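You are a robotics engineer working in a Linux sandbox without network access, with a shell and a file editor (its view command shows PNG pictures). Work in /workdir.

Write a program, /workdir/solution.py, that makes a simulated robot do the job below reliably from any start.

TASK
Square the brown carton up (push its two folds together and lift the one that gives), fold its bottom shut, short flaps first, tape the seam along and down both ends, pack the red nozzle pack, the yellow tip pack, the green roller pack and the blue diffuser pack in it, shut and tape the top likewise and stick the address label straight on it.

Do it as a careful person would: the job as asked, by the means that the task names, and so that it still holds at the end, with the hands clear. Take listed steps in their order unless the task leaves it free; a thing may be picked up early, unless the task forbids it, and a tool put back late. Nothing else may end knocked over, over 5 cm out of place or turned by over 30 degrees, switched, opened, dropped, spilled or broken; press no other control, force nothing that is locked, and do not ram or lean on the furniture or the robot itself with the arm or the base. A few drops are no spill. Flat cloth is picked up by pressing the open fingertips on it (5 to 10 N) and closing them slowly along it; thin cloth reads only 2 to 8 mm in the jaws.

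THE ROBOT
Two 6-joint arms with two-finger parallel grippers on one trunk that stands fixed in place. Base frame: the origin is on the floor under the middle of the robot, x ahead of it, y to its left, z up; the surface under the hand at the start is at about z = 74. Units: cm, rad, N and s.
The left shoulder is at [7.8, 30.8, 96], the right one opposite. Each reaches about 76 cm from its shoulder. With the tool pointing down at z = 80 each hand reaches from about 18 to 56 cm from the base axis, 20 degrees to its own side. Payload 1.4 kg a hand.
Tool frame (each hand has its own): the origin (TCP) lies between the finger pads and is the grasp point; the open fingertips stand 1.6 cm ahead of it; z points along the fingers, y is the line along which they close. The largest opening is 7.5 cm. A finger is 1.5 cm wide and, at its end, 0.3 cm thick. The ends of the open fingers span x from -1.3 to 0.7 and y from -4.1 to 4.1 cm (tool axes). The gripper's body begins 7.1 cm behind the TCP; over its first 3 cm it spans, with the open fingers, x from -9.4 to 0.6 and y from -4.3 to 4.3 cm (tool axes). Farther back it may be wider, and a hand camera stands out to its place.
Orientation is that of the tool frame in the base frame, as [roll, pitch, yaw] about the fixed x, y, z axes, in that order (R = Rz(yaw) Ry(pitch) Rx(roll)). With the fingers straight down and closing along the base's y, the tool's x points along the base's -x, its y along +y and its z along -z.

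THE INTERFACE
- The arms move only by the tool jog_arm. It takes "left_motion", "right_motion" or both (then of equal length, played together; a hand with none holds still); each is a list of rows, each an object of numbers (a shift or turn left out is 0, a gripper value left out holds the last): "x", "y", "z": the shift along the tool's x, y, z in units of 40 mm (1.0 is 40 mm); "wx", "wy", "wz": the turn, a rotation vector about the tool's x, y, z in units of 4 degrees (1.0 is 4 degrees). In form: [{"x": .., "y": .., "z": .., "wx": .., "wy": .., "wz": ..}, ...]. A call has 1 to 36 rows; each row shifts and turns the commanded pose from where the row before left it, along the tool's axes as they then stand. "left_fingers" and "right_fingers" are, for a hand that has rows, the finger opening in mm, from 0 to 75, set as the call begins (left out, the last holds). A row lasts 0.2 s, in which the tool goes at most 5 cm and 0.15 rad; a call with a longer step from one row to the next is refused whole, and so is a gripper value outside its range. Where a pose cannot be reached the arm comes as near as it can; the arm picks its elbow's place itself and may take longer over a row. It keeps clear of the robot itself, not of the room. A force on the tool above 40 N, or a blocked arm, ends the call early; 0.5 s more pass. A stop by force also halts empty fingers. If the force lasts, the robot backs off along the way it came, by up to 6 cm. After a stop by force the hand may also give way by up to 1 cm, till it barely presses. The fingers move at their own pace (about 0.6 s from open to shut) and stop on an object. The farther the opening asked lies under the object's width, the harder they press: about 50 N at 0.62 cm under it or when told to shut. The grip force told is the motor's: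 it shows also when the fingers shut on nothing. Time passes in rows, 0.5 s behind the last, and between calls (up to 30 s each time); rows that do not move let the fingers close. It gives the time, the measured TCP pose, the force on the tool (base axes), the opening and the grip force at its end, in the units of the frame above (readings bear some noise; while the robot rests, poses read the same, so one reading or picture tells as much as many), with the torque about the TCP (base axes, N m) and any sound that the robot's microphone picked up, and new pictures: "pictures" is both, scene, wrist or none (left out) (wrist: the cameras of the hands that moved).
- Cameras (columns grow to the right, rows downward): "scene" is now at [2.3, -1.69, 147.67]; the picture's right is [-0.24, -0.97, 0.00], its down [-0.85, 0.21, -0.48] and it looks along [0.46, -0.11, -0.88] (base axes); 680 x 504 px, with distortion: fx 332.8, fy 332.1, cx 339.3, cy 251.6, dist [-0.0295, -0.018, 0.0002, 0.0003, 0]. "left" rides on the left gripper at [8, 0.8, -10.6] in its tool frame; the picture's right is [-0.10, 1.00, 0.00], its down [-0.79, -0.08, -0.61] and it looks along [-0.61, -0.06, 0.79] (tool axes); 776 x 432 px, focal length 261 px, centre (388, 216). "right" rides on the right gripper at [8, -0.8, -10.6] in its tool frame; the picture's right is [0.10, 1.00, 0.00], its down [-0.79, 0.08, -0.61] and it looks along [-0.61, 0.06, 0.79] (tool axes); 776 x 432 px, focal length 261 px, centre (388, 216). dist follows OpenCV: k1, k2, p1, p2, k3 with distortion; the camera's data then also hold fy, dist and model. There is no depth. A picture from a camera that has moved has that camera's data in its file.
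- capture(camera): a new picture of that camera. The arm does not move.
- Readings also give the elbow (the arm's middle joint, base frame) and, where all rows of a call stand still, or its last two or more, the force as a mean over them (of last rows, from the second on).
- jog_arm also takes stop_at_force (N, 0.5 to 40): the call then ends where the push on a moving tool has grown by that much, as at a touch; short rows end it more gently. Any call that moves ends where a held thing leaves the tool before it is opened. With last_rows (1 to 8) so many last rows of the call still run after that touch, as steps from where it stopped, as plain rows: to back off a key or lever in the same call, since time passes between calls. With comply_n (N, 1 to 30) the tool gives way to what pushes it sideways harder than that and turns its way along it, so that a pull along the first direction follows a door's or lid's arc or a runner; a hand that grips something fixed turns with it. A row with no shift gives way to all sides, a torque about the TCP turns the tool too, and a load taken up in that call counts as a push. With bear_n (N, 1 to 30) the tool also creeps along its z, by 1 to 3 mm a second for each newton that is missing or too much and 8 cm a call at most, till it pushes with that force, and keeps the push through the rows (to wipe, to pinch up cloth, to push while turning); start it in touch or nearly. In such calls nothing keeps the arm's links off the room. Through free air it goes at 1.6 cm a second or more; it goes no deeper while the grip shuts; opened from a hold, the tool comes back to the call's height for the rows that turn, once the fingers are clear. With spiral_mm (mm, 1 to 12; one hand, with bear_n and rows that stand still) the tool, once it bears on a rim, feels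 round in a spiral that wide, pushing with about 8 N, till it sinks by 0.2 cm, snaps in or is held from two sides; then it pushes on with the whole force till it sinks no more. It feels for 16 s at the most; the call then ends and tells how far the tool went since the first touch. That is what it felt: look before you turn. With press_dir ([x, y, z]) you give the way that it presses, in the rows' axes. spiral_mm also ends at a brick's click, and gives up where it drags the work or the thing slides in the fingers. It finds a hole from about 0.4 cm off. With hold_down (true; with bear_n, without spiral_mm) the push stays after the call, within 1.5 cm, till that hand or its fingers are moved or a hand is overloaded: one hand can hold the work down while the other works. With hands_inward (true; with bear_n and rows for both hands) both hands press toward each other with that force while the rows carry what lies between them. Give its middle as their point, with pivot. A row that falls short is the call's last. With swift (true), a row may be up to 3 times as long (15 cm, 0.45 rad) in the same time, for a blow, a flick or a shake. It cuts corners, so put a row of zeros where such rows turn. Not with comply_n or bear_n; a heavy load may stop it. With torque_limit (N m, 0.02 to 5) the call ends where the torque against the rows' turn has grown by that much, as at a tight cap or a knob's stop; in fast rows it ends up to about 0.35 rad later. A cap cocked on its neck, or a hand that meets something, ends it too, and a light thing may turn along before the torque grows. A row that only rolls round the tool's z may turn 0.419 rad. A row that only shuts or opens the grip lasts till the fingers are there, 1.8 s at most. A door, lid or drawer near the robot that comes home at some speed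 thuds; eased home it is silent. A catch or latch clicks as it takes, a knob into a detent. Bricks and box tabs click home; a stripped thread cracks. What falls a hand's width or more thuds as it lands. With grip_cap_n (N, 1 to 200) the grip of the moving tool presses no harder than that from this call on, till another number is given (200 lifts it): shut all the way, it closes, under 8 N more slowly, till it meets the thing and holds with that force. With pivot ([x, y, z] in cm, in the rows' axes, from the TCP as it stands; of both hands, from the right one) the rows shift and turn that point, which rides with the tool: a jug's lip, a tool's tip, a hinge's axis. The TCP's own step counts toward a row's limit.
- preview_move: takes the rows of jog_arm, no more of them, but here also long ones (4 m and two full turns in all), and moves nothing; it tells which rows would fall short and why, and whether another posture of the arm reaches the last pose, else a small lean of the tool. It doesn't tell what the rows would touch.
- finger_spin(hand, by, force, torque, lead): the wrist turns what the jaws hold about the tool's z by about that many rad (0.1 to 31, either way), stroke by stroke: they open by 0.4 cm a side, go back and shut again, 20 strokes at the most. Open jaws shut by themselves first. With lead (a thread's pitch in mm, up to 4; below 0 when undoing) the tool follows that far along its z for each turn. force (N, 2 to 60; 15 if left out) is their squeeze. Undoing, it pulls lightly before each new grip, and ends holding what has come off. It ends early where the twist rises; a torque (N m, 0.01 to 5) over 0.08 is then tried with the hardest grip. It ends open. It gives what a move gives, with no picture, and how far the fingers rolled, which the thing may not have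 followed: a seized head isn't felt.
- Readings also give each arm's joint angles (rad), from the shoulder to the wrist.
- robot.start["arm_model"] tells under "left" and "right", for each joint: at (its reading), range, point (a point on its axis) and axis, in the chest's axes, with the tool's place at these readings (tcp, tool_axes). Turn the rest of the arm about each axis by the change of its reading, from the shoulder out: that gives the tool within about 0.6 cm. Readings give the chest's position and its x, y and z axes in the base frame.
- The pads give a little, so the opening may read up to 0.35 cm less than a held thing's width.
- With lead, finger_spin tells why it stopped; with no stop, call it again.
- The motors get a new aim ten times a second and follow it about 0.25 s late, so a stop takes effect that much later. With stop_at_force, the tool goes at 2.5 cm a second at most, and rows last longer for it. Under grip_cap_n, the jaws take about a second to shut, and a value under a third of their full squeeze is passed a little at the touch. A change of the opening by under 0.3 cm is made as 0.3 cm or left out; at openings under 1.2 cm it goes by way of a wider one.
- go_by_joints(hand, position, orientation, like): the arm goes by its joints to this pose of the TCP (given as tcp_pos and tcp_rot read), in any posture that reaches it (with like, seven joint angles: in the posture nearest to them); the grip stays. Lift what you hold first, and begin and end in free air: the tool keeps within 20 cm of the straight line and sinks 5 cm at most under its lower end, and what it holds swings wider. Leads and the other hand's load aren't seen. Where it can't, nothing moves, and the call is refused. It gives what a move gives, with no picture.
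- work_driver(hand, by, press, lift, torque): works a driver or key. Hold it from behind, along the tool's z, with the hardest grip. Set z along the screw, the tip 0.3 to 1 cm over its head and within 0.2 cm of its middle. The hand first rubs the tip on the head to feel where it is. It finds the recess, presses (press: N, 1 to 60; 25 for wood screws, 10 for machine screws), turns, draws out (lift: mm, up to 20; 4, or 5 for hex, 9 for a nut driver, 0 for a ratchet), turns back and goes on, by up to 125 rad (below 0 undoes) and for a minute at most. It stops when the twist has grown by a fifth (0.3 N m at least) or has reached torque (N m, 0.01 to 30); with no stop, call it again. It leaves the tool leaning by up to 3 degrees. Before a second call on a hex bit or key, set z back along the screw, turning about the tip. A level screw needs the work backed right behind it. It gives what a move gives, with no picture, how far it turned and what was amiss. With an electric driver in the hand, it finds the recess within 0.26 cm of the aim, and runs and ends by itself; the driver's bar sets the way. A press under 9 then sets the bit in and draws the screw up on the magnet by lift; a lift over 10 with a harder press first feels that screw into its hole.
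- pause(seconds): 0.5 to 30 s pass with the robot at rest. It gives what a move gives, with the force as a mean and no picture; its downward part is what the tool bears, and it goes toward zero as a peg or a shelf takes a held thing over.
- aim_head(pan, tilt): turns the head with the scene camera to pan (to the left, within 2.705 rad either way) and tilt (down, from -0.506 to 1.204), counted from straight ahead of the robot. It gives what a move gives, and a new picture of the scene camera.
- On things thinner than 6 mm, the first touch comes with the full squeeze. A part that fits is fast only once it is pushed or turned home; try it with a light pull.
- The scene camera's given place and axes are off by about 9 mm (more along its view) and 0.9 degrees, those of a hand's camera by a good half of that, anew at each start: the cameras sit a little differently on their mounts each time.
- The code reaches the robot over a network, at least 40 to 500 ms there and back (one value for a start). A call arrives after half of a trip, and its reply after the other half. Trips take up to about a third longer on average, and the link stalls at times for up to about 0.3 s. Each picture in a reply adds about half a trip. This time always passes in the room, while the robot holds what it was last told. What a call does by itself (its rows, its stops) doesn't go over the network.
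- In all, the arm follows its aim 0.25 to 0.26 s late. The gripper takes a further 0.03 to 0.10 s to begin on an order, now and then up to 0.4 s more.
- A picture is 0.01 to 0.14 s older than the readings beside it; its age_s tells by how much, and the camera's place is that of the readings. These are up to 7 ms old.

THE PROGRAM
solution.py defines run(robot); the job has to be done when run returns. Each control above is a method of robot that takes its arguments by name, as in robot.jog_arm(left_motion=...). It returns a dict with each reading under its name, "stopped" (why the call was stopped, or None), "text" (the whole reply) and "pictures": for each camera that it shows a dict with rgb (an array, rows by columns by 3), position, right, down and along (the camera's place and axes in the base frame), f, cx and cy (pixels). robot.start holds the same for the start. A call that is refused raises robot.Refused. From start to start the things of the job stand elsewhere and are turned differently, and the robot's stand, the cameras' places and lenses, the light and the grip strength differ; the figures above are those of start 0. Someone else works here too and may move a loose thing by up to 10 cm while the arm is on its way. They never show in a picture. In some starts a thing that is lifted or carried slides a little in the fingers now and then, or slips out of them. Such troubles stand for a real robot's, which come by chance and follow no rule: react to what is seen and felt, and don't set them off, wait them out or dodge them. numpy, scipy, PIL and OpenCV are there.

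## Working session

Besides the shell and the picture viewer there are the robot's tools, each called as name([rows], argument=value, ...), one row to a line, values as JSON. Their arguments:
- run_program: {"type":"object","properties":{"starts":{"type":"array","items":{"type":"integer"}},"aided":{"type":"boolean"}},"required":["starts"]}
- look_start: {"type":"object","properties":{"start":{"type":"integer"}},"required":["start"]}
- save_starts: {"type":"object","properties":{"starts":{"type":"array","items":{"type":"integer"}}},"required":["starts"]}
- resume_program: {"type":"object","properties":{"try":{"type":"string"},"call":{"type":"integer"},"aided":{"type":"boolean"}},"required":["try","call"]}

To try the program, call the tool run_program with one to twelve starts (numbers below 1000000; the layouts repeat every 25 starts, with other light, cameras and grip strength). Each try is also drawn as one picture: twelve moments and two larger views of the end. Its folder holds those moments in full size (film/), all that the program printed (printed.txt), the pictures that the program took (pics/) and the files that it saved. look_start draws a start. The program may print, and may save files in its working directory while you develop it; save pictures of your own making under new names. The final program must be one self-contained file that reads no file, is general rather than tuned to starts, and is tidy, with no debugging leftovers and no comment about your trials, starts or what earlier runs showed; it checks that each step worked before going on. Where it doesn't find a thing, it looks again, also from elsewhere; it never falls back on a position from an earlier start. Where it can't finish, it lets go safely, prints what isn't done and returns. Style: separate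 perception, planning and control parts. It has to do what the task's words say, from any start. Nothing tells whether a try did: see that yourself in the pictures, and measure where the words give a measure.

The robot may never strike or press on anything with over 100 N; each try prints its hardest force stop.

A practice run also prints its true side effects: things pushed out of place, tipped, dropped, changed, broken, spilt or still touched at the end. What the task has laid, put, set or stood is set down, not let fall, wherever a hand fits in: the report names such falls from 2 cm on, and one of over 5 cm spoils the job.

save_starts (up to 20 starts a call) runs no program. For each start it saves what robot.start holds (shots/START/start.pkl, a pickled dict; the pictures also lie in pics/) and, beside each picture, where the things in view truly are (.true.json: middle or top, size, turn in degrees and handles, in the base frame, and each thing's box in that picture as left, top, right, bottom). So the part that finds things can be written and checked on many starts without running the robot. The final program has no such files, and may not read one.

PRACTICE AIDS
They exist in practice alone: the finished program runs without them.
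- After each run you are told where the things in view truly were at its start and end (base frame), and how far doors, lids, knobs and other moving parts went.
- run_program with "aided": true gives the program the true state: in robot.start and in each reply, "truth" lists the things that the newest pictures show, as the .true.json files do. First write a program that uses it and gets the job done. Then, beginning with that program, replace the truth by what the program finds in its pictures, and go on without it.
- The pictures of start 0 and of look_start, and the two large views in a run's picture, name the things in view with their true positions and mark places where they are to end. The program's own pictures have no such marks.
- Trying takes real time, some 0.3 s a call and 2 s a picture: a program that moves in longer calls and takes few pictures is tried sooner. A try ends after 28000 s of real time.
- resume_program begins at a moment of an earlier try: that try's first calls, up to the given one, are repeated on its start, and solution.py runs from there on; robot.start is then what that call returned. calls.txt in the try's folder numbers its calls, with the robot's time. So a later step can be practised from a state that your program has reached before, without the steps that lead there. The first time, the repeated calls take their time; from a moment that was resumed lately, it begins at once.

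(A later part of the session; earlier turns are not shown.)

```bash
cd /workdir; cat src/b_perception.py
```

```text
# =====================================================================================================================
# Perception: colours as compared with the bare table, and known shapes fitted to their outlines.
# =====================================================================================================================

Fit = namedtuple("Fit", "values misfit seen")

# For each colour: the range of its hue and the strength from which a pixel counts as of that colour.
COLOURS = {"card": (-76, -36, 0.21), "red": (-30, 15, 0.4), "yellow": (-100, -71, 0.35), "green": (-170, -120, 0.3),
           "blue": (100, 155, 0.28), "gun": (-72, 15, 0.36), "tape": (-72, -40, 0.6)}
TOP_VIEW = np.stack(np.meshgrid(np.arange(15.0, 100.0, 0.2), np.arange(-90.0, 70.0, 0.2), indexing="ij"), axis=-1)


class View:
    """A picture with the camera that took it. Balls that cover the robot mark where things may be hidden."""

    def __init__(self, picture, mount=np.zeros(6), hiding=()):
        axes = Rotation.from_matrix(np.column_stack([picture["right"], picture["down"], picture["along"]])).as_matrix()
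        self.rgb = np.asarray(picture["rgb"])
        self.position = np.array(picture["position"], float) + axes @ mount[:3]
        self.R = axes @ turned_by(mount[3:])
        self.K = np.array([[picture["f"], 0, picture["cx"]], [0, picture.get("fy", picture["f"]), picture["cy"]], [0, 0, 1.0]])
        self.distortion = np.array(picture.get("dist", np.zeros(5)), float)
        self.hidden = np.zeros(self.rgb.shape[:2], np.uint8)
        for ball in hiding:
            depth = (ball[:3] - self.position) @ self.R[:, 2]
            if depth > 3.0:
                radius = self.K[0, 0] * (ball[3] + 1.5) * norm(ball[:3] - self.position) / depth ** 2
                cv2.circle(self.hidden, tuple(np.clip(self.project(ball[:3]), -9999, 9999).astype(int).tolist()), int(radius), 1, -1)

    def project(self, points):
        local = (np.asarray(points, float) - self.position) @ self.R
        x, y = (local[..., k] / np.maximum(local[..., 2], 0.1) for k in (0, 1))
        k1, k2, p1, p2, k3 = self.distortion
        r2 = np.minimum(x * x + y * y, 2.5)
        gain = 1 + r2 * (k1 + r2 * (k2 + r2 * k3))
        bent = np.stack([x * gain + 2 * p1 * x * y + p2 * (r2 + 2 * x * x), y * gain + 2 * p2 * x * y + p1 * (r2 + 2 * y * y)], -1)
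        return bent * np.diag(self.K)[:2] + self.K[:2, 2]

    def rays(self, pixels):
        pixels = np.asarray(pixels, float)
        flat = cv2.undistortPoints(pixels.reshape(-1, 1, 2), self.K, self.distortion).reshape(-1, 2)
        return (np.column_stack([flat, np.ones(len(flat))]) @ self.R.T).reshape(pixels.shape[:-1] + (3,))

    def at_height(self, pixels, z):
        rays = self.rays(pixels)
        return self.position + rays * ((z - self.position[2]) / np.minimum(rays[..., 2], -1e-3))[..., None]

    def sample(self, image, points):
        """An image's values where these points are seen; zero outside the picture."""
        pixels = self.project(points).astype(np.float32).reshape(-1, points.shape[-2], 2)
        values = cv2.remap(image.astype(np.float32), pixels[..., 0], pixels[..., 1], cv2.INTER_LINEAR)
        return values.reshape(points.shape[:-1] + image.shape[2:])

    def from_above(self, image, z):
        return self.sample(image, np.dstack([TOP_VIEW, np.full(TOP_VIEW.shape[:2], z)]))

    def tones(self):
        """Hue, strength of colour and lightness of every pixel, as compared with the bare table."""
        logs = np.log(cv2.GaussianBlur(self.rgb.astype(np.float32), (0, 0), 0.6) + 4.0)
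        rows, columns = np.mgrid[0:logs.shape[0]:6, 0:logs.shape[1]:6]
        x, y, _ = self.at_height(np.dstack([columns, rows]), TABLE).transpose(2, 0, 1)
        near = logs[rows, columns]
        grey = np.ptp(near, axis=2) < 0.3
        table = near[grey & (x > 35) & (x < 78) & (y > -55) & (y < 45)]
        table = table if len(table) > 100 else near[grey]
        table = table[table[:, 1] > np.percentile(table[:, 1], 75) - 0.45]
        red, green, blue = (logs - np.median(table, axis=0)).transpose(2, 0, 1)
        return np.degrees(np.arctan2(blue - green, red - green)), np.hypot(blue - green, red - green), green

    def coloured(self, colour):
        """How surely (0 to 1) each pixel is of a colour."""
        hue, strength, light = self.tones
        if colour == "white":
            return np.clip((light - 0.1) / 0.2, 0, 1) * (strength < 0.35)
        low, high, least = COLOURS[colour]
        return np.clip((strength / least - 0.6) / 0.8, 0, 1) * ((hue > low) & (hue < high) & (light > -1.8))

    def evidence(self, *colours):
        """For each pixel: up to 1 where it has one of the colours, down to -1 where it shows something else."""
        evidence = 2 * np.max([self.coloured(colour) for colour in colours], axis=0) - 1
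        return np.where(self.hidden, np.maximum(evidence, 0), evidence).astype(np.float32)

    def patches(self, mask, z, least, most):
        """Middles of the patches of a mask that cover between least and most square cm at a height, largest first."""
        count, names, stats, middles = cv2.connectedComponentsWithStats(mask.astype(np.uint8))
        found = []
        for k in range(1, count):
            p, right, below = self.at_height(middles[k] + vec(0, 0, 1, 0, 0, 1).reshape(3, 2), z)
            area = stats[k, cv2.CC_STAT_AREA] * norm(np.cross(right - p, below - p))
            if least < area < most:
                found.append((area, p))
        return [p for _, p in sorted(found, key=lambda patch: -patch[0])]


def fit_outline(view, evidence, shape, guesses, steps, margin=4.0):
    """Fits the values of a shape (values -> convex sets of points) so that its outline holds most of the evidence."""
    steps = np.asarray(steps, float)
    points = np.vstack([part for guess in guesses for part in shape(guess)])
    pixels = view.project(points)
    border = margin * view.K[0, 0] / norm(points.mean(axis=0) - view.position)
    low = np.maximum(pixels.min(axis=0) - border, 0).astype(int)
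    high = np.minimum(pixels.max(axis=0) + border, evidence.shape[::-1]).astype(int)
    if (high - low).min() < 8:
        return Fit(np.array(guesses[0], float), 1.0, 0.0)
    zoom = 360.0 / (high - low).max()
    field = cv2.resize(evidence[low[1]:high[1], low[0]:high[0]], None, fx=zoom, fy=zoom, interpolation=cv2.INTER_LINEAR)

    def outline(values):
        mask = np.zeros(field.shape, np.uint8)
        for part in shape(values):
            hull = cv2.convexHull(((view.project(part) - low + 0.5) * zoom - 0.5).astype(np.float32))
            cv2.fillConvexPoly(mask, np.round(np.clip(hull, -9999, 9999) * 16).astype(np.int32), 1, cv2.LINE_8, 4)
        return mask

    def held(values):
        return cv2.sumElems(cv2.copyTo(field, outline(values)))[0]

    first = np.array(max(guesses, key=held), float)
    size = max(outline(first).sum(), 1)
    best = np.zeros(len(steps))
    for reach in (1.0, -0.5, 0.25):
        simplex = best + np.vstack([0 * best, reach * np.eye(len(steps))])
        best = optimize.minimize(lambda u: 2e-4 * u @ u - held(first + u * steps) / size, best, method="Nelder-Mead",
                                 options={"initial_simplex": simplex, "xatol": 0.03, "fatol": 1e-3, "maxfev": 70 * len(steps)}).x
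    mask = outline(first + best * steps)
    inside, around = field[mask > 0], field[(cv2.distanceTransform(1 - mask, cv2.DIST_L2, 3) < 0.5 * zoom * border) & (mask == 0)]
    size = max(len(inside), 1)
    return Fit(first + best * steps, ((inside < -0.5).sum() + (around > 0.5).sum()) / size, (inside > 0.5).sum() / size)


def calibrate_head(pictures):
    """The scene camera's offset on its mount, from corners on the table that it sees at several poses of the head."""
    level = TABLE + 1.5
    views = [View(picture) for picture in pictures]
    tops = [view.from_above(cv2.cvtColor(view.rgb, cv2.COLOR_RGB2GRAY), level).astype(np.uint8) for view in views]
    region = (TOP_VIEW[..., 0] > 22) & (TOP_VIEW[..., 0] < 72) & (TOP_VIEW[..., 1] > -55) & (TOP_VIEW[..., 1] < 40)
    marks = cv2.goodFeaturesToTrack(tops[0], 120, 0.01, 8, mask=region.astype(np.uint8), blockSize=5)
    pixels, known = [], []
    for view, top in zip(views, tops):
        top = np.clip(top * (np.median(tops[0][region & (top > 0)]) / np.median(top[region & (top > 0)])), 0, 255).astype(np.uint8)
        there, _, _ = cv2.calcOpticalFlowPyrLK(tops[0], top, marks, None, winSize=(17, 17), maxLevel=2)
        back, _, _ = cv2.calcOpticalFlowPyrLK(top, tops[0], there, None, winSize=(17, 17), maxLevel=2)
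        pixels.append(view.project(np.column_stack([TOP_VIEW[0, 0] + 0.2 * there[:, 0, ::-1], np.full(len(marks), level)])))
        within = ((pixels[-1] > 12) & (pixels[-1] < vec(*view.rgb.shape[1::-1]) - 12)).all(axis=1)
        known.append(within & (np.linalg.norm(back - marks, axis=2)[:, 0] < 0.4))
    known = np.array(known, float)[..., None]

    def spread(values):
        return (values - (values * known).sum(axis=0) / np.maximum(known.sum(axis=0), 1)) * known / 0.06

    def misses(mount):
        mounted = [View(picture, mount) for picture in pictures]
        place, above = (np.array([view.at_height(seen, z)[:, :2] for view, seen in zip(mounted, pixels)]) for z in (level, level + 1))
        apart, slope = spread(place), spread(above - place)
        height = -(apart * slope).sum(axis=(0, 2)) / ((slope ** 2).sum(axis=(0, 2)) + 0.25)
        return np.r_[(apart + slope * height[:, None]).ravel(), height / 2.0, mount[:3] / 1.0, mount[3:] / 0.02]

    return optimize.least_squares(misses, np.zeros(6), loss="cauchy", x_scale=[1, 1, 1, 0.01, 0.01, 0.01]).x


def find_table(view):
    """The table's top as a block, as far as it matters."""
    _, strength, light = view.tones
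    bare = view.from_above((strength < 0.13) & (np.abs(light + 0.05) < 0.27), TABLE) > 0.5
    bare = cv2.morphologyEx((bare & (TOP_VIEW[..., 0] > 18.5) & (TOP_VIEW[..., 0] < 72)).astype(np.uint8), cv2.MORPH_OPEN, np.ones((7, 7)))
    count, names = cv2.connectedComponents(bare)
    middle = np.bincount(names[(TOP_VIEW[..., 0] > 40) & (np.abs(TOP_VIEW[..., 1] + 15) < 35)], minlength=count)
    (x, y), (depth, length), yaw = cv2.minAreaRect(TOP_VIEW[names == 1 + middle[1:].argmax()].astype(np.float32))
    depth, length = (depth, length) if abs(wrap(yaw, 180)) < 45 else (length, depth)
    return block_on(on_table(x, y, wrap(yaw, 90)), (depth + 20.0, length, 0.0), x=10.0)


def within(table, points, margin=0.0):
    """Whether points lie over the table, that far from its edges."""
    return bool((np.abs((np.atleast_2d(points) - table.centre) @ table.R)[:, :2] < table.half[:2] - margin).all())


def find_leaflet(view, table):
    """A block over the leaflet that stands at the back of the table, or None."""
    _, strength, light = view.tones
    paper = view.from_above((strength > 0.07) & (strength < 0.25) & (light > 0.05), TABLE) > 0.5
    local = np.abs((TOP_VIEW - table.centre[:2]) @ table.R[:2, :2])
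    paper &= (local[..., 1] < table.half[1]) & (TOP_VIEW[..., 0] > 55) & (TOP_VIEW[..., 0] < 90)
    paper = cv2.morphologyEx(cv2.morphologyEx(paper.astype(np.uint8), cv2.MORPH_CLOSE, np.ones((5, 5))), cv2.MORPH_OPEN, np.ones((7, 7)))
    count, names, stats, _ = cv2.connectedComponentsWithStats(paper)
    wide = [k for k in range(1, count) if stats[k, cv2.CC_STAT_WIDTH] > 100]
    if not wide:
        return None
    points = TOP_VIEW[names == max(wide, key=lambda k: stats[k, cv2.CC_STAT_AREA])]
    yaw = max(range(-45, 46, 2), key=lambda a: np.sum(points @ rot_z(a)[:2, 0] < np.min(points @ rot_z(a)[:2, 0]) + 1.0))
    local = points @ rot_z(yaw)[:2, :2]
    foot = local[local[:, 0] < local[:, 0].min() + 3.0]
    x, y, _ = rot_z(yaw) @ vec(foot[:, 0].min(), (foot[:, 1].min() + foot[:, 1].max()) / 2, 0)
    return block_on(on_table(x, y, yaw), (20.0, max(np.ptp(foot[:, 1]), 42.0), 27.0), x=10.0)


def cylinder(middle, radius, half):
    around = np.radians(np.arange(0, 360, 20))
    return middle + np.vstack([np.column_stack([radius * np.cos(around), radius * np.sin(around), 0 * around + z]) for z in (-half, half)])


def flat_shape(values):
    return [corners(block_on(on_table(*values), FLAT_SIZE, y=FLAT_MIDDLE))]


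def tube_shape(values):
    """The carton lying as a tube; the fourth value is the angle at which its short walls stand."""
    frame, lean = on_table(*values[:3]), values[3]
    section = [(y + up * 15.0 * cos(180 - lean), up * (0.7 + 15.0 * sin(lean))) for y in (-HALF_LENGTH, HALF_LENGTH) for up in (0, 1)]
    return [np.array([spot(frame, x, y, z) for x in (-HALF_TUBE, HALF_TUBE) for y, z in section])]


def lying_shape(values):
    return [corners(block_on(on_table(*values), (BOTTOM_UP, 2 * HALF_LENGTH, 2 * HALF_WIDTH)))]


def standing_shape(top):
    """The carton with its upper flaps shutting at top; after its place come the left, right, near and far flaps' angles."""
    def shape(values):
        frame = on_table(*values[:3])
        parts = [corners(block_on(frame, (2 * HALF_WIDTH, 2 * HALF_LENGTH, top - 0.3)))]
        for angle, out, along, half, hinge in zip(values[3:], (LEFT, -LEFT, -AHEAD, AHEAD), (AHEAD, AHEAD, LEFT, LEFT),
                                                  (7.4, 7.4, 11.0, 11.0), (top - 0.6, top - 0.6, top - 0.25, top - 0.25)):
            root = out * (vec(HALF_WIDTH, HALF_LENGTH, 0) - 0.1) + UP * hinge
            edge = root + FLAP * (UP * cos(min(angle, 90)) - out * sin(min(angle, 90)))
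            parts.append(np.array([spot(frame, *(point + along * end)) for point in (root, edge) for end in (-half, half)]))
        return parts
    return shape


def pack_shape(name):
    return lambda values: [corners(block_on(on_table(*values), PACKS[name]))]


def label_shape(values):
    frame = on_table(*values)
    return [np.array([spot(frame, x * LABEL_LENGTH / 2, y * LABEL_WIDTH / 2, FEEDER_HEIGHT) for x in (-1, 1) for y in (-1, 1)])]


def gun_shape(values):
    frame = on_table(*values)
    parts = cylinder(GUN_ROLL, ROLL_RADIUS, TAPE_WIDTH / 2), corners(GUN_HANDLE)
    return [spot(frame, 0, 0, GUN_HEIGHT) + part @ frame.R.T for part in parts]


def search(view, evidence, shape, middles, yaws, more=(), more_steps=()):
    """The best fit of a shape whose first part is seen at one of the middles, in any of the yaws."""
    fits = []
    for middle in middles:
        guesses = []
        for yaw in yaws:
            centre = shape((0.0, 0.0, yaw, *more))[0].mean(axis=0)
            guesses.append((*(view.at_height(view.project(middle), centre[2]) - centre)[:2], yaw, *more))
        fits.append(fit_outline(view, evidence, shape, guesses, (1.0, 1.0, 5.0, *more_steps)))
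    return min(fits, key=lambda fit: fit.misfit, default=Fit(None, 1.0, 0.0))


def card_middles(view, table):
    card = cv2.morphologyEx((view.coloured("card") > 0.5).astype(np.uint8), cv2.MORPH_CLOSE, np.ones((5, 5)))
    return [p for p in view.patches(card, TABLE + 5.0, 250, 2500) if within(table, p, -5.0)][:2]


def find_flat_carton(view, table):
    """The flat carton; the slots between its flaps tell its two ends apart."""
    fit = search(view, view.evidence("card"), flat_shape, card_middles(view, table), range(0, 180, 10))
    if fit.values is None:
        return fit
    frame = on_table(*fit.values)

    def slot(y):
        lines = np.array([[spot(frame, x * end, y + d, 1.0) for x in np.arange(6.0, 12.0, 0.5) for end in (-1, 1)] for d in np.arange(-1, 1.1, 0.2)])
        return view.sample(view.tones[2], lines).mean(axis=1).min()

    if slot(FLAT_MIDDLE - 3.5) < slot(FLAT_MIDDLE + 3.5):
        return fit._replace(values=vec(*spot(frame, 0, 2 * FLAT_MIDDLE, 0)[:2], wrap(fit.values[2] + 180)))
    return fit._replace(values=vec(*fit.values[:2], wrap(fit.values[2])))


def filled_in(mask):
    """A mask with each of its patches made convex."""
    filled = np.zeros(mask.shape, np.uint8)
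    for contour in cv2.findContours(mask.astype(np.uint8), cv2.RETR_EXTERNAL, cv2.CHAIN_APPROX_SIMPLE)[0]:
        cv2.fillConvexPoly(filled, cv2.convexHull(contour), 1)
    return filled


def pack_evidence(view, name):
    """A pack's colour and the white print that borders on it, as evidence and as a mask."""
    colour, white = view.coloured(name) > 0.5, view.coloured("white") > 0.5
    _, prints, stats, _ = cv2.connectedComponentsWithStats(white.astype(np.uint8))
    beside = np.unique(prints[white & (cv2.dilate(colour.astype(np.uint8), np.ones((5, 5))) > 0)])
    white = np.isin(prints, beside[stats[beside, cv2.CC_STAT_AREA] < 2 * colour.sum()])
    filled = filled_in(cv2.morphologyEx((colour | white).astype(np.uint8), cv2.MORPH_CLOSE, np.ones((3, 3))))
    return np.maximum(view.evidence(name), 2.0 * (white | cv2.erode(filled, np.ones((3, 3)))) - 1).astype(np.float32), filled


def find_pack(view, name, table, taken=()):
    """A pack that lies on the table, outside the blocks that other things take."""
    evidence, filled = pack_evidence(view, name)
    middles = [p for p in view.patches(filled, TABLE + 2.0, 8, 140) if within(table, p) and clearance(np.r_[p, 0][None], taken) > 0]
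    return search(view, evidence, pack_shape(name), middles[:3], range(0, 180, 12))


def find_gun(view, table):
    middles = [p for p in view.patches(filled_in(view.coloured("tape") > 0.5), TABLE + GUN_HEIGHT, 60, 250) if within(table, p)]
    return search(view, view.evidence("gun"), gun_shape, middles[:3], range(-180, 180, 8))


def label_evidence(view):
    bright = cv2.morphologyEx(np.clip((view.tones[2] + 0.4) / 0.6, 0, 1), cv2.MORPH_CLOSE, np.ones((5, 5)))
    return 2 * bright.astype(np.float32) - 1


def find_label(view, table):
    """The label: a white patch with the dark feeder around it."""
    white = cv2.morphologyEx((view.coloured("white") > 0.5).astype(np.uint8), cv2.MORPH_CLOSE, np.ones((5, 5)))
    middles = [p for p in view.patches(white, TABLE + FEEDER_HEIGHT, 50, 130) if within(table, p)]
    return search(view, label_evidence(view), label_shape, middles[:4], range(-80, 81, 10))
```

```bash
cd /workdir; cat src/c_planning.py src/d_control.py; cat mk.sh dry.py
```

```text
# =====================================================================================================================
# Planning: what the hands would hit, and ways and holds that keep clear of it.
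# =====================================================================================================================

def hand_balls(side, opening):
    """Balls (x, y, z, radius in tool axes) that cover the fingers, the gripper's body and the hand camera."""
    balls = []
    for back in np.linspace(0.0, 8.7, 7):
        for x in np.linspace(0.6, -0.7 - back, 2 + int(back / 2)):
            for y in (opening / 2, opening / 2 + min(0.3 + 0.25 * back, 2.2)):
                balls += [(x, y, 1.6 - back, 0.0), (x, -y, 1.6 - back, 0.0)]
    balls += [(x, y, -8.6, 1.5) for x in (-8.0, -5.6, -3.2, -0.8) for y in (-3.0, 0.0, 3.0)]
    balls += [(-HAND_CRANK, 0.0, z, 3.3) for z in (-11.5, -14.0, -16.6)]
    y = -0.8 * INWARD[side]
    return np.array(balls + [(2.0, y, -11.5, 1.0), (4.5, y, -11.5, 1.0), (8.3, y, -11.2, 2.0)])


def arm_balls(side, pose, hand):
    """Balls (x, y, z, radius in the room) that cover a hand at a pose and its arm up to the elbow."""
    places, axes, _ = arm_chain(side, solve_joints(side, pose)[0])
    elbow, wrist, bend = places[2:5]
    links = [np.r_[wrist + (elbow - wrist) * t, 4.0] for t in (0.0, 0.25, 0.5, 0.75, 1.0)]
    links += [np.r_[point - 5.5 * INWARD[side] * axes[4], 3.5] for point in (bend, (bend + wrist) / 2)]
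    return np.vstack([np.column_stack([pose.p + hand[:, :3] @ pose.R.T, hand[:, 3]]), links])


def ball_clearance(a, b):
    a, b = a[a[:, 3] > 0], b[::2]
    return (np.linalg.norm(a[:, None, :3] - b[None, :, :3], axis=2) - a[:, None, 3] - b[None, :, 3]).min()


TABLE_BLOCK = block((70.0, 0.0, TABLE - 10.0), 0.0, (110.0, 200.0, 20.0))
ROBOT_BLOCKS = [block((0.0, 0.0, STAND_TOP - 20.0), 0.0, (2 * STAND_FRONT + 1.0, 95.0, 41.0)),
                block((-2.5, 0.0, 120.0), 0.0, (12.0, 12.0, 70.0))]


def joint_line(a, b):
    count = int(np.abs((b - a) * (12, 12, 8, 8, 8, 8)).max()) + 1
    return [a + (b - a) * (k + 1) / count for k in range(count)]


def plan_travel(side, start, goal, hand, blocks, other_arm, keep=3.0):
    """Tool poses from start to goal that keep clear of the blocks and the other arm, or None."""
    blocks = blocks + [TABLE_BLOCK] + ROBOT_BLOCKS

    def room(pose):
        balls = arm_balls(side, pose, hand)
        return min(clearance(balls, blocks), ball_clearance(balls, other_arm) - 1.0)

    ends = [(pose, room(pose)) for pose in (start, goal)]

    def free(a, b):
        for q in joint_line(a, b):
            pose = arm_chain(side, q)[2]
            need = min([keep] + [at - 0.2 + 0.2 * norm(pose.p - end.p) for end, at in ends])
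            if room(pose) < need:
                return False
        return True

    random = np.random.default_rng(0)
    first, last = (np.clip(solve_joints(side, pose)[0], JOINT_LOW, JOINT_HIGH) for pose in (start, goal))
    trees = [[first]], [[last]]
    way = [first, last] if free(first, last) else None
    for attempt in range(600):
        if way:
            break
        grown, facing = trees[attempt % 2], trees[1 - attempt % 2]
        branch = grown[random.integers(len(grown))]
        pose = arm_chain(side, branch[-1])[2]
        step = (5 * UP - 4 * pose.R[:, 2]) * random.uniform(0, 2) + random.normal(0, 4, 3)
        q, margin = solve_joints(side, Pose(pose.p + step, turned_by(random.normal(0, 0.2, 3)) @ pose.R))
        if margin < 0.05 or not free(branch[-1], q):
            continue
        grown.append(branch + [q])
        nearest = min(facing, key=lambda b: norm(b[-1] - q))
        if free(q, nearest[-1]):
            way = (grown[-1] + nearest[::-1])[::1 - 2 * (attempt % 2)]
    if not way:
        return None
    joints, at = [], 0
    while at < len(way) - 1:
        far = next(k for k in range(len(way) - 1, at, -1) if k == at + 1 or free(way[at], way[k]))
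        joints += joint_line(way[at], way[far])
        at = far
    return [arm_chain(side, q)[2] for q in joints[:-1]] + [goal]


# =====================================================================================================================
# Control: moving the soft arms.
# =====================================================================================================================

class Trouble(Exception):
    """A step did not work."""


class Arms:
    """Keeps the commanded pose of both hands and turns tool poses into the robot's rows."""

    def __init__(self, robot):
        self.robot = robot
        self.reply = robot.start
        self.aim = {side: self.pose(side) for side in SIDES}
        self.load = {side: np.zeros((0, 4)) for side in SIDES}

    def pose(self, side):
        turn = Rotation.from_euler("xyz", self.reply[side + "_tcp_rot"]).as_matrix()
        return Pose(np.array(self.reply[side + "_tcp_pos"], float), turn)

    def point(self, side, offset=TIP):
        p, R = self.pose(side)
        return p + R @ offset

    def opening(self, side):
        return float(self.reply[side + "_finger_gap"])

    def force(self, side):
        return np.array(self.reply[side + "_contact_force"], float)

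    def hand(self, side, opening=None):
        return np.vstack([hand_balls(side, self.opening(side) if opening is None else opening), self.load[side]])

    def balls(self, side):
        return arm_balls(side, self.pose(side), self.hand(side))

    def send(self, paths, fingers, options):
        """One call of the robot. Returns whether it ran to its end."""
        call = dict(options)
        ways = {side: [self.aim[side]] + path for side, path in paths.items()}
        for side, way in ways.items():
            steps = [np.r_[a.R.T @ (b.p - a.p), np.degrees(turn_of(a.R.T @ b.R))] / 4.0 for a, b in zip(way, way[1:])]
            call[side + "_motion"] = [dict(zip(("x", "y", "z", "wx", "wy", "wz"), map(float, step))) for step in steps]
        call.update({side + "_fingers": float(np.clip(10 * value, 0, 75)) for side, value in fingers.items()})
        self.reply = self.robot.jog_arm(**call)
        short = re.search(r"out of reach.*?row (\d+).*?short by ([\d.]+) cm and ([\d.]+) rad", self.reply["text"])
        for side, way in ways.items():
            if self.reply["stopped"]:
                self.aim[side] = self.pose(side)
            elif short:
                a, b = way[int(short[1]) - 1], way[int(short[1])]
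                missing = (float(short[2]) + 20 * float(short[3])) / (norm(b.p - a.p) + 20 * norm(turn_of(a.R.T @ b.R)) + 1e-6)
                self.aim[side] = between(b, a, min(missing, 1.0))
            else:
                self.aim[side] = way[-1]
        return not self.reply["stopped"] and not short

    def move(self, goals, step=3.0, turn=7.0, fingers=None, wait=0, **options):
        """Moves hands in step along straight lines through their goals, at most step cm and turn degrees a row."""
        goals = {side: goal if isinstance(goal, list) else [goal] for side, goal in goals.items()}
        at = {side: self.aim[side] for side in goals}
        paths = {side: [] for side in goals}
        for k in range(max(map(len, goals.values()))):
            to = {side: within_reach(side, goal[min(k, len(goal) - 1)]) for side, goal in goals.items()}
            count = 1 + int(max(max(norm(to[s].p - at[s].p) / step, angle_between(at[s].R, to[s].R) / turn) for s in to))
            for side in to:
                paths[side] += [between(at[side], to[side], (i + 1) / count) for i in range(count)]
            at = to
        paths = {side: path + path[-1:] * wait for side, path in paths.items()}
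        for first in range(0, len(paths[side]), 36):
            if not self.send({side: path[first:first + 36] for side, path in paths.items()}, fingers or {}, options):
                return False
        return True

    def grip(self, side, opening, **options):
        return self.move({side: self.aim[side]}, fingers={side: opening}, wait=3, **options)

    def settle(self, goals, within=0.25, tries=3):
        """Takes out what the hands lag behind their goals in free air."""
        for _ in range(tries):
            again = {}
            for side, goal in goals.items():
                now, aim = self.pose(side), self.aim[side]
                if norm(goal.p - now.p) > within:
                    again[side] = Pose(aim.p + np.clip(goal.p - now.p, -1, 1), between(now, goal, 0.7).R @ now.R.T @ aim.R)
            if not again:
                break
            self.move(again, step=1.0, turn=3.0)

    def travel(self, side, goal, blocks, opening=None, keep=3.0):
        """Brings a hand to a pose by a way that keeps clear of the blocks and the other arm."""
        hand = self.hand(side, max(self.opening(side), opening or 0.0))
        way = plan_travel(side, self.aim[side], goal, hand, blocks, self.balls(SIDES[side == "left"]), keep)
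        if way is None:
            raise Trouble(f"no free way for the {side} hand")
        if not self.move({side: way}, step=4.8, turn=8.2, fingers=None if opening is None else {side: opening}):
            raise Trouble(f"the {side} hand was stopped on its way")

    def pause(self, seconds):
        self.reply = self.robot.pause(seconds=seconds)
cd /workdir; cat src/a_geometry.py dev/cam.py src/c_planning.py src/d_control.py dev/rig.py "$@" | sed 's/Rot\.from/Rotation.from/g' > solution.py
#!/usr/bin/env python3
# dry.py START [RUN CALL]: runs solution.py on a kinematic stand-in that only follows the rows
import sys,pickle,json,glob,os,numpy as np
from scipy.spatial.transform import Rotation as Rot
s=int(sys.argv[1]); st=pickle.load(open(f'/workdir/shots/{s}/start.pkl','rb'))
tr={}
for c in ['scene','right','left']:
    for t in json.load(open(f'/workdir/shots/{s}/pics/000_{c}.true.json'))['things']: tr[t['name']]=t
st['truth']=list(tr.values())
if len(sys.argv)>2:
    log=pickle.load(open(glob.glob('/workdir/runs/%03d_*/log.pkl'%int(sys.argv[2]))[0],'rb'))
    k=int(sys.argv[3]) if len(sys.argv)>3 else 10**9
    for n,_,x in log:
        if n<=k:
            st.update(x)
    import re
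    d=glob.glob('/workdir/runs/%03d_*/'%int(sys.argv[2]))[0]
    if os.path.exists(d+'truth.pkl'):
        for n,T in pickle.load(open(d+'truth.pkl','rb')):
            if n<=k+1: tr.update({t['name']:t for t in T})
    if os.environ.get('CARTON'):
        x,y,yaw=map(float,os.environ['CARTON'].split(',')); tr['brown carton'].update(centre=[x,y,74.2],yaw=yaw)
    st['truth']=list(tr.values())
class R:
    class Refused(Exception): pass
    start=st
    def __init__(s): s.x=dict(st,dry=1)
    def jog_arm(s,**k):
        s.x=dict(s.x); s.x['stopped']=None; s.x['text']=''
        for h in ('left','right'):
            p=np.array(s.x[h+'_tcp_pos'],float); Q=Rot.from_euler('xyz',s.x[h+'_tcp_rot'])
            for r in k.get(h+'_motion',[]):
                p=p+Q.apply([4*r.get(a,0) for a in 'xyz']); Q=Q*Rot.from_rotvec(np.radians([4*r.get('w'+a,0) for a in 'xyz']))
            s.x[h+'_tcp_pos']=p.tolist(); s.x[h+'_tcp_rot']=Q.as_euler('xyz').tolist()
            if h+'_fingers' in k: s.x[h+'_finger_gap']=k[h+'_fingers']/10
        return s.x
    def capture(s,**k): return s.x
    def pause(s,**k): return s.x
    def aim_head(s,**k): return s.x
os.makedirs('/tmp/dry',exist_ok=True); os.chdir('/tmp/dry')
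g={}; exec(open('/workdir/solution.py').read(),g); g['run'](R())
```

```bash
cd /workdir; cat dev/rig.py dev/s_fold.py dev/s_clamp.py dev/s_tape.py
```

```text
np.set_printoptions(precision=2, suppress=True, linewidth=170)
import pickle


class Rig(Arms):
    """dev: logging and truth"""
    def __init__(self, robot):
        super().__init__(robot)
        self.T = {}; self.n = 0; self.log = []; self.tlog = []; self.quiet = True
        self.note(robot.start)

    def send(self, paths, fingers, options):
        ok = super().send(paths, fingers, options)
        self.n += 1
        self.log.append((self.n, {s: tuple(a) for s, a in self.aim.items()}, {k: v for k, v in self.reply.items() if k != 'pictures'}))
        pickle.dump(self.log, open('log.pkl', 'wb'))
        self.note(self.reply)
        if not ok: print('#%d NOT WHOLE' % self.n, self.reply['stopped'], [l for l in self.reply['text'].split('\n') if 'reach' in l])
        if not self.quiet:
            for s in paths: self.report(s)
        return ok

    def move(self, goals, **k):
        for s, g in goals.items():
            m = [solve_joints(s, p) for p in (g if isinstance(g, list) else [g])]
            i = int(np.argmin([x[1] for x in m]))
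            if m[i][1] < 0: print('!! unreachable #%d' % (self.n + 1), s, i, len(m), round(m[i][1], 2), m[i][0])
        return super().move(goals, **k)

    def report(self, s):
        p, R = self.pose(s)
        print('#%d' % self.n, s[0], p.round(1), 'e', (p - self.aim[s].p).round(1), np.degrees(turn_of(R @ self.aim[s].R.T)).round(0), 'F', self.force(s), 'g', self.opening(s), self.reply.get('sound') or '')

    def pause(self, seconds):
        super().pause(seconds); self.n += 1

    def note(self, x):
        if x.get('truth'):
            self.T.update({t['name'].replace('brown carton ', ''): t for t in x['truth']})
            self.tlog.append((self.n, x['truth']))
            pickle.dump(self.tlog, open('truth.pkl', 'wb'))
            self.fresh = [t['name'].replace('brown carton ', '') for t in x['truth']]

    def snap(self, tag='', cam='scene', show=True):
        x = self.robot.capture(camera=cam)
        self.n += 1
        self.note(x)
        if show and x.get('truth'):
            c = self.T.get('brown carton')
            names = {'left wall': 'th'}
            print('  #%d' % self.n, tag, c and (c['centre'], c['yaw'], c['tilt']), ' '.join('%s=%.0f' % (names.get(k) or k[0] + k.split()[1][0].upper(), self.T[k]['now']) for k in sorted(self.fresh) if 'now' in self.T[k] and (k == 'left wall' or ('flap' in k and abs(self.T[k]['now']) > 1))))
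        return x

    def by(self, side, *d):
        return shifted(self.aim[side], vec(*d))

    def blocks(self):
        out = [block(t['centre'], t['yaw'], t['size']) for k, t in self.T.items() if 'pack' in k or ('gun' in k and t['centre'][2] < 79 and not len(self.load['right']))]
        if 'address label' in self.T:
            t = self.T['address label']; out.append(block(vec(*t['centre'][:2], 77.75) + rot_z(t['yaw']) @ vec(0, 1.4, 0), t['yaw'], (12, 14.5, 7.5)))
        return out


def seq(items):
    return {s: [i[s] for i in items] for s in items[0]}


def flaps_line(r, tag):
    c = r.T['brown carton']; i = r.T.get('left wall', {'now': 0, 'centre': [0, 0, 0]}); j = r.T.get('right wall', i)
    print(r.n, tag, c['centre'], i['centre'][2], j['centre'][2], c['yaw'] + 90, c['tilt'], 'th', i['now'], ' '.join('%s=%.0f' % (k[0] + k.split()[1][0].upper(), r.T[k]['now']) for k in sorted(r.T) if 'flap' in k and abs(r.T[k]['now']) > 2.5),
          *[x for s in SIDES for x in (r.point(s).round(1), exerted(s, r.aim[s], r.pose(s), r.point(s)).round(1))])


def standing(r):
    if 'dry' not in r.reply and ('right wall' not in r.fresh or 'left wall' not in r.fresh) or 'right wall' not in r.T:
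        c = r.T['brown carton']; R = rot_z(c['yaw'] + 90)
        return Pose(vec(*c['centre'][:2], TABLE) + R @ vec(7.67, -0.3, 0), R)
    i = r.T['left wall']; j = r.T['right wall']
    p = (vec(*i['centre']) + j['centre']) / 2; d = vec(*i['centre']) - j['centre']
    return Pose(vec(p[0], p[1], TABLE), rot_z(wrap(math.degrees(math.atan2(d[1], d[0])) - 90, 180)))


def best_lean(side, box, points, pitch=40, yaw=90):
    options = [(min(reach_margin(side, *[placing(p, box.R @ pointing(a, INWARD[side] * b)) for p in points]), 0.1) - 0.001 * (abs(a - pitch) + abs(b - yaw)), a, b)
               for a in range(pitch - 10, pitch + 26, 5) for b in range(yaw - 60, yaw + 1, 10)]
    m, a, b = max(options); print(side, 'lean', round(m, 3), a, b)
    return box.R @ pointing(a, INWARD[side] * b)


def fold_short(r, top, holds=(3,), over=145):
    box = standing(r); W = lambda x, y, z: box.p + box.R @ vec(x, y, z)
    def tip(s, a, rad=6.0): return W(0, -INWARD[s] * (11.15 - rad * sin(a) + 0.9 * cos(a)), top + rad * cos(a) + 0.4 * sin(a))
    def axes(s, a): return box.R @ pointing(np.interp(a, (60, 130), (40, 24)), INWARD[s] * 90)
    at = lambda a: {s: placing(tip(s, a), axes(s, a)) for s in SIDES}
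    def pushing(a):
        F = 3.5 * min(a / 50, 1)
        return {s: bearing(s, at(a)[s], tip(s, a), box.R @ vec(0, INWARD[s] * cos(a), -sin(a)) * F) for s in SIDES}
    for s in SIDES:
        r.travel(s, at(-30)[s], r.blocks() + [Block(W(0, 0, (top + 7.8) / 2), box.R, vec(7.85, 11.35, (top + 7.8) / 2))], 0.0)
    r.settle(at(-30))
    for h in holds:
        r.move(seq([pushing(a) for a in (0, 20, 40, 60, 80, 100, 120, over)]), step=1.2); r.snap(show=False); flaps_line(r, 'in')
        r.settle(at(over)); flaps_line(r, 'settled'); print(tip('left', over), tip('right', over))
        r.pause(h)
        r.move(seq([at(a) for a in (120, 100, 80, 60, 30)]), step=1.2); r.snap(show=False); flaps_line(r, 'rest %s' % h)
    r.move(at(-30))


def solid_of(r, top, high=7.5):
    box = standing(r)
    return r.blocks() + [Block(box.p + UP * (top + high) / 2, box.R, vec(7.85, 11.35, (top + high) / 2))]


def fold_one(r, top, s, F=8.0, hold=6):
    o = SIDES[s == 'left']
    box = standing(r); W = lambda x, y, z: box.p + box.R @ vec(x, y, z)
    D = lambda x, y, z: box.R @ vec(x, y, z)
    m = INWARD[s]
    def tip(a):
        rad = np.interp(a, (45, 90), (5.6, 5.0))
        return W(m * (7.7 - rad * sin(a) + 0.5 * cos(a)), 0.5 * m, top + rad * cos(a) + 0.3 * sin(a))
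    R = box.R @ pointing(45, m * 55)
    def pushing(a, f):
        d = np.interp(a, (0, 15, 75, 90), (10, 12, 68, 90))
        return bearing(s, placing(tip(a), R), tip(a), D(-m * cos(d), 0, -sin(d)) * f)
    wall = W(-8.2, -1.0, top - 1.5) if o == 'left' else W(8.8, 1.5, top - 2.0)
    Rb = box.R @ (pointing(55, -35) if o == 'left' else pointing(50, 75))
    brace = lambda f: bearing(o, placing(wall, Rb), wall, D(m * f, 0, 0))
    start = {o: shifted(brace(0), D(-2 * m, 0, 0)), s: shifted(pushing(0, 0), D(m * (2.5 + 0.5 * m), 0, 0.5))}
    for h in (s, o): r.travel(h, start[h], solid_of(r, top, 7.5), 0.0)
    r.settle(start)
    for a, f in ((0, 2), (15, 6 - 0.7 * m), (30, 7.2 - 0.7 * m), (45, F), (60, F), (75, F), (90, 10)):
        r.move({o: brace(0.85 * f * cos(a)), s: pushing(a, f)}, step=0.8); r.snap(show=False); flaps_line(r, '%s a%d' % (s, a))
    r.pause(hold)
    r.move({s: [pushing(a, 0) for a in (75, 55, 35)] + [shifted(pushing(30, 0), D(m * 1.5, 0, 1.5))], o: start[o]}, step=1.5); r.snap(show=False); flaps_line(r, 'rest')


def straddle(r, top, s0=3.0, F=20):
    box = standing(r); W = lambda x, y, z: box.p + box.R @ vec(x, y, z)
    R = box.R @ pointing(40, -90)
    at = lambda z, f: bearing('left', placing(W(0, s0, top + z), R), W(0, s0, top + z), -UP * f)
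    r.travel('left', at(6.5, 0), solid_of(r, top, 5), 7.5)
    r.settle({'left': at(6.5, 0)})
    for z, f in ((3, 6), (1.5, 14), (0.3, F)):
        r.move({'left': at(z, f)}, step=0.8); r.snap(show=False); flaps_line(r, 'hold %s' % z)
    r.grip('left', 4.0); r.snap(show=False); flaps_line(r, 'narrow')


GRASP = Pose(vec(-5.8, -1.75, -0.8), pointing(-12, 180))
ROLLER = vec(14.15, -5.05, 0)


def gun_balls():
    pts = [(3.75 + 3 * cos(a), 0.85 + 3 * sin(a), 0, 3.0) for a in range(0, 360, 60)] + [(14.15, -5.05, z, 1.3) for z in (-1.7, 1.7)] + [(11.5, -2.8, 0, 2.8)] + [(x, -1.75, 0, 1.6) for x in (-14, -11, -8)]
    pts = np.array(pts, float)
    return np.column_stack([(pts[:, :3] - GRASP.p) @ GRASP.R, pts[:, 3]])


def fetch_gun(r, top):
    g = r.T['red tape gun']; Rg = rot_z(g['yaw']); P = vec(*g['centre']) + Rg @ GRASP.p
    turn = next(t for t in range(0, 30, 2) if reach_margin('right', *[Pose(P + UP * z, rot_z(t) @ Rg @ GRASP.R) for z in (0, 10)]) > 0.03)
    R = rot_z(turn) @ Rg @ GRASP.R; print('gun', g['centre'], g['yaw'], 'turn', turn)
    r.travel('right', Pose(P + UP * 7, R), solid_of(r, top, 0), 7.5)
    r.settle({'right': Pose(P + UP * 7, R)})
    r.move({'right': r.by('right', 0, 0, -7)}, step=1.5); r.settle({'right': Pose(P, R)})
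    r.grip('right', 0, grip_cap_n=200); r.report('right')
    r.move({'right': r.by('right', 0, 0, 10)}, step=1.5); r.snap(show=False); print(r.T['red tape gun'])
    r.load['right'] = gun_balls()
    return P, R


def gun_axes(m, lam):
    h = np.cross(UP, m); x = -(UP * cos(lam) + m * sin(lam))
    return np.column_stack([x, np.cross(h, x), h])


def gun_pose(box, s, z, lam, F=(0, 0), x=0.0):
    m = box.R[:, 1]; R = gun_axes(m, lam); o = box.p + box.R @ vec(x, s, z)
    pose = Pose(o + R @ (GRASP.p - ROLLER), R @ GRASP.R)
    a = bearing('right', pose, o + R @ vec(-12, 4, 0), UP * 5.0)
    b = bearing('right', pose, o, m * F[0] + UP * F[1])
    return Pose(a.p + b.p - pose.p, a.R @ pose.R.T @ b.R)


def gun_line(r, box, tag):
    p, R = r.pose('right'); Rg = R @ GRASP.R.T; o = p + Rg @ (ROLLER - GRASP.p)
    g = r.T['red tape gun']; b = standing(r)
    print(r.n, tag, 'roller', (box.R.T @ (o - box.p)).round(1), 'true c - read c', (vec(*g['centre']) - (p - Rg @ GRASP.p)).round(1), 'box', b.p[:2].round(1), r.T['brown carton']['yaw'], r.T['brown carton']['tilt'],
          ' '.join('%s=%.0f' % (k[0] + k.split()[1][0].upper(), r.T[k]['now']) for k in sorted(r.T) if 'flap' in k and k[0] in 'fb' and abs(r.T[k]['now']) > 2.5),
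          'F', exerted('right', r.aim['right'], r.pose('right'), o).round(1), [k for k in r.fresh if 'tape' in k and 'gun' not in k], r.log[-1][2].get('heard') or '')


def read_roller(r):
    p, R = r.pose('right')
    return p + R @ GRASP.R.T @ (ROLLER - GRASP.p)


def true_gun(r):
    g = r.T['red tape gun']; c = vec(*g['centre']); Rg = r.pose('right').R @ GRASP.R.T
    a, b = unit(Rg @ vec(-9.35, -1.75, 0)), unit(vec(*g['handles'][0]) - c)
    return Pose(c, turned_by(np.cross(a, b)) @ Rg)


def true_roller(r):
    g = true_gun(r)
    return g.p + g.R @ ROLLER


def gun_line(r, box, tag):
    o = read_roller(r); b = standing(r); g = true_gun(r); x = box.R.T @ g.R[:, 0]; z = box.R.T @ g.R[:, 2]
    F = exerted('right', r.aim['right'], r.pose('right'), o)
    w = exerted('right', bearing('right', r.pose('right'), o + g.R @ vec(-12, 4, 0), UP * 5.0), r.pose('right'), o)
    print(r.n, tag, 'true', (box.R.T @ (true_roller(r) - box.p)).round(1), 'off', (box.R.T @ (true_roller(r) - o)).round(1), 'lam %.0f roll %.0f yaw %.0f' % (np.degrees(np.arctan2(-x[1], -x[2])), np.degrees(np.arcsin(z[2])), np.degrees(np.arcsin(-z[1]))), 'box', b.p[:2].round(1), r.T['brown carton']['yaw'], r.T['brown carton']['tilt'],
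          ' '.join('%s=%.0f' % (k[0] + k.split()[1][0].upper(), r.T[k]['now']) for k in sorted(r.T) if 'flap' in k and k[0] in 'fb' and abs(r.T[k]['now']) > 3.5),
          'F', (box.R.T @ (F - w)).round(1), [k for k in r.fresh if 'tape' in k and 'gun' not in k] or '', r.log[-1][2].get('heard') or '')


Hold = namedtuple("Hold", "pitch lean")


def squeeze_pose(side, frame, hold, gap=0.0, force=0.0, load=0.0):
    forward, inward = rot_y(-hold.pitch), INWARD[side] * LEFT
    R = tool_axes(forward @ -UP * cos(hold.lean) + inward * sin(hold.lean), forward @ -AHEAD)
    point = frame.p - frame.R @ inward * (11.35 + gap)
    pose = placing(point, frame.R @ R, vec(0.0, 0.3 * INWARD[side], 1.6))
    return bearing(side, pose, point, frame.R @ inward * force + UP * load) if force else pose


def plan_holds(frames, solid, blocks, F, opening):
    holds = {}
    for s in SIDES:
        best = []; hand = hand_balls(s, opening)
        for lean in (24, 30, 40, 50, 60):
            for pitch in range(-30, 100, 10):
                h = Hold(pitch, lean)
                poses = [squeeze_pose(s, f, h, 0, F) for f in frames] + [squeeze_pose(s, f, h, 3) for f in (frames[0], frames[-1])]
                m = reach_margin(s, *poses)
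                if m < -0.3: continue
                balls = arm_balls(s, squeeze_pose(s, frames[0], h), hand)
                room = min([clearance(balls[balls[:, 3] > 0], solid) + 1] + [clearance(arm_balls(s, p, hand), blocks + [TABLE_BLOCK]) for p in poses])
                best.append((round(min(m, 0.2, (room - 1.0) / 10), 3) - 0.0005 * abs(lean - 40) - 0.0001 * abs(pitch - 30), round(m, 2), round(float(room), 1), h))
        holds[s] = max(best)[-1]
        print(s, max(best))
    return holds


def squeeze_along(r, frames, solid, F=5, watch=False, opening=0.0):
    H = plan_holds(frames, solid, r.blocks(), F, opening)
    at = lambda f, gap, force=0: {s: squeeze_pose(s, f, H[s], gap, force) for s in SIDES}
    for s in SIDES: r.travel(s, at(frames[0], 3)[s], solid + r.blocks(), opening)
    r.settle(at(frames[0], 3))
    r.move(seq([at(frames[0], 0), at(frames[0], -0.4, F)]), step=1, turn=3)
    if watch:
        for f in frames[1:]:
            r.move(at(f, -0.4, F), step=1, turn=3); r.snap(show=False); flaps_line(r, 'sq')
    else:
        r.move(seq([at(f, -0.4, F) for f in frames[1:]]), step=1, turn=3)
    r.move(seq([at(frames[-1], 0), at(frames[-1], 3)]), step=1, turn=3); r.snap(show=False); flaps_line(r, 'shifted')


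def yaw_of(R):
    return math.degrees(math.atan2(R[1, 0], R[0, 0]))


def shift_box(r, top, x, y, yaw, high=5, F=5, watch=False):
    box = standing(r); C = box.p + UP * (top - 4.5); y0 = yaw_of(box.R)
    E = vec(x, y, C[2])
    frames = [Pose(C + (E - C) * t, rot_z(y0 + (yaw - y0) * t)) for t in np.linspace(0, 1, 4)]
    squeeze_along(r, frames, solid_of(r, top, high)[-1:], F, watch)


def hold_down(r, box, top, avoid, F=15):
    def full(side, pose, hand):
        pl = arm_chain(side, solve_joints(side, pose)[0])[0]
        return np.vstack([arm_balls(side, pose, hand)] + [np.r_[pl[1] + (pl[2] - pl[1]) * t, 4.0] for t in (.25, .5, .75)])
    G = np.vstack([full('right', p, r.hand('right')[::2]) for p in avoid]); LH = hand_balls('left', 0)
    best = []
    for px, ps in ((3.5, -3), (3.5, -1), (3.5, 1)):
        pt = box.p + box.R @ vec(px, ps, top)
        for pitch in (30, 40, 50):
            for az in range(-115, -30, 15):
                pose = placing(pt, pointing(pitch, az))
                m = reach_margin('left', pose, bearing('left', pose, pt, -UP * F), shifted(pose, UP * 3))
                if m > 0.03: best.append((round(ball_clearance(full('left', pose, LH), G), 1), round(m, 2), px, ps, pitch, az))
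    _, _, px, ps, pitch, az = max(best); print('hold', max(best))
    pt = box.p + box.R @ vec(px, ps, top); pose = placing(pt, pointing(pitch, az))
    r.travel('left', shifted(pose, UP * 3), solid_of(r, top, 0), 0.0, keep=2.0)
    for f in (F / 2, F): r.move({'left': bearing('left', pose, pt, -UP * f)}, step=1.0)


def tape(r, top):
    box = standing(r)
    r.travel('right', gun_pose(box, -16, top - 5, -10), solid_of(r, top, 0)); r.snap(show=False); gun_line(r, box, 'ready')
    fix = vec(0, 0, 0); drift = vec(0, 0, 0)
    dry = 'dry' in r.reply
    true = lambda: box.R.T @ ((read_roller(r) if dry else true_roller(r)) - box.p)
    def go(s, z, lam, F=(0, 0), pic=False, step=0.6, learn=(0, 0, 0), show=True):
        r.move({'right': gun_pose(box, s + fix[1] + drift[1], z + fix[2] + drift[2], lam, F, fix[0] + drift[0])}, step=step, turn=4); r.snap(show=False)
        if show: gun_line(r, box, '%.1f %.1f %s' % (s, z, F))
        if pic: r.snap(cam='left', show=False)
        if not dry:
            drift[:] += learn * (vec(0, s, z) - true())
            fix[:] = box.R.T @ (read_roller(r) - true_roller(r))
    go(-15, top - 6.5, -10, show=False)
    go(-14, top - 6.5, -10, learn=vec(.7, .5, .5))
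    go(-12.55, top - 6.5, -10, (5, 0))
    go(-12.55, top - 0.5, -10, (4, 0), learn=vec(.5, 0, 0))
    for k in range(8):
        go(-12.55, top + 0.4 * k, -10, (3.5, 0))
        if true()[1] > -11.6: break
    drift[1:] = 0
    go(-10, top + 1.2, -10, (0, -5), learn=vec(.7, 0, 0))
    go(-7, top + 1.2, -5, (0, -6), learn=vec(.7, 0, 0))
    go(-4, top + 1.2, 0, (0, -6), learn=vec(.5, 0, 0))
    r.move({'left': [r.pose('left'), shifted(r.pose('left'), box.R @ vec(2, 2, 4))]}, step=1.2)
    r.travel('left', Pose(vec(42, 38, 98), pointing(55, -70)), solid_of(r, top, 0))
    go(0, top + 1.2, 15, (0, -6), learn=vec(.5, 0, 0))
    go(4, top + 1.2, 35, (0, -6), learn=vec(.5, 0, 0))
    go(7.5, top + 1.2, 52, (0, -6), learn=vec(.5, 0, 0))
    hold_down(r, box, top, [gun_pose(box, s, z, lam) for s, z, lam in ((8, top + 1.2, 55), (12.5, top, 55), (12.5, top - 6, 55), (13, top - 6, 25))])
    go(11, top + 1.2, 52, (0, -6), learn=vec(.5, 0, 0))
    for k in range(8):
        go(12 + 0.5 * k, top + 1.2, 52, (0, -5))
        if true()[2] < top + 0.3: break
    z = true()[2] if not dry else top - 2
    go(12.55, z, 52, (-5, 0))
    go(12.55, top - 4, 52, (-5, 0), learn=vec(.5, 0, 0))
    go(12.55, top - 7, 52, (-5, 0))
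    for lam in (40, 32, 24, 17):
        go(12.55, top - 7, lam, (-4, 0))
        if r.log[-1][2].get('heard') == 'snap': break
    go(15.5, top - 6, lam)
    r.move({'left': [r.pose('left'), shifted(r.pose('left'), vec(0, 3, 5))]}, step=1.2)
    r.travel('left', Pose(vec(42, 38, 98), pointing(55, -70)), solid_of(r, top, 0))
```

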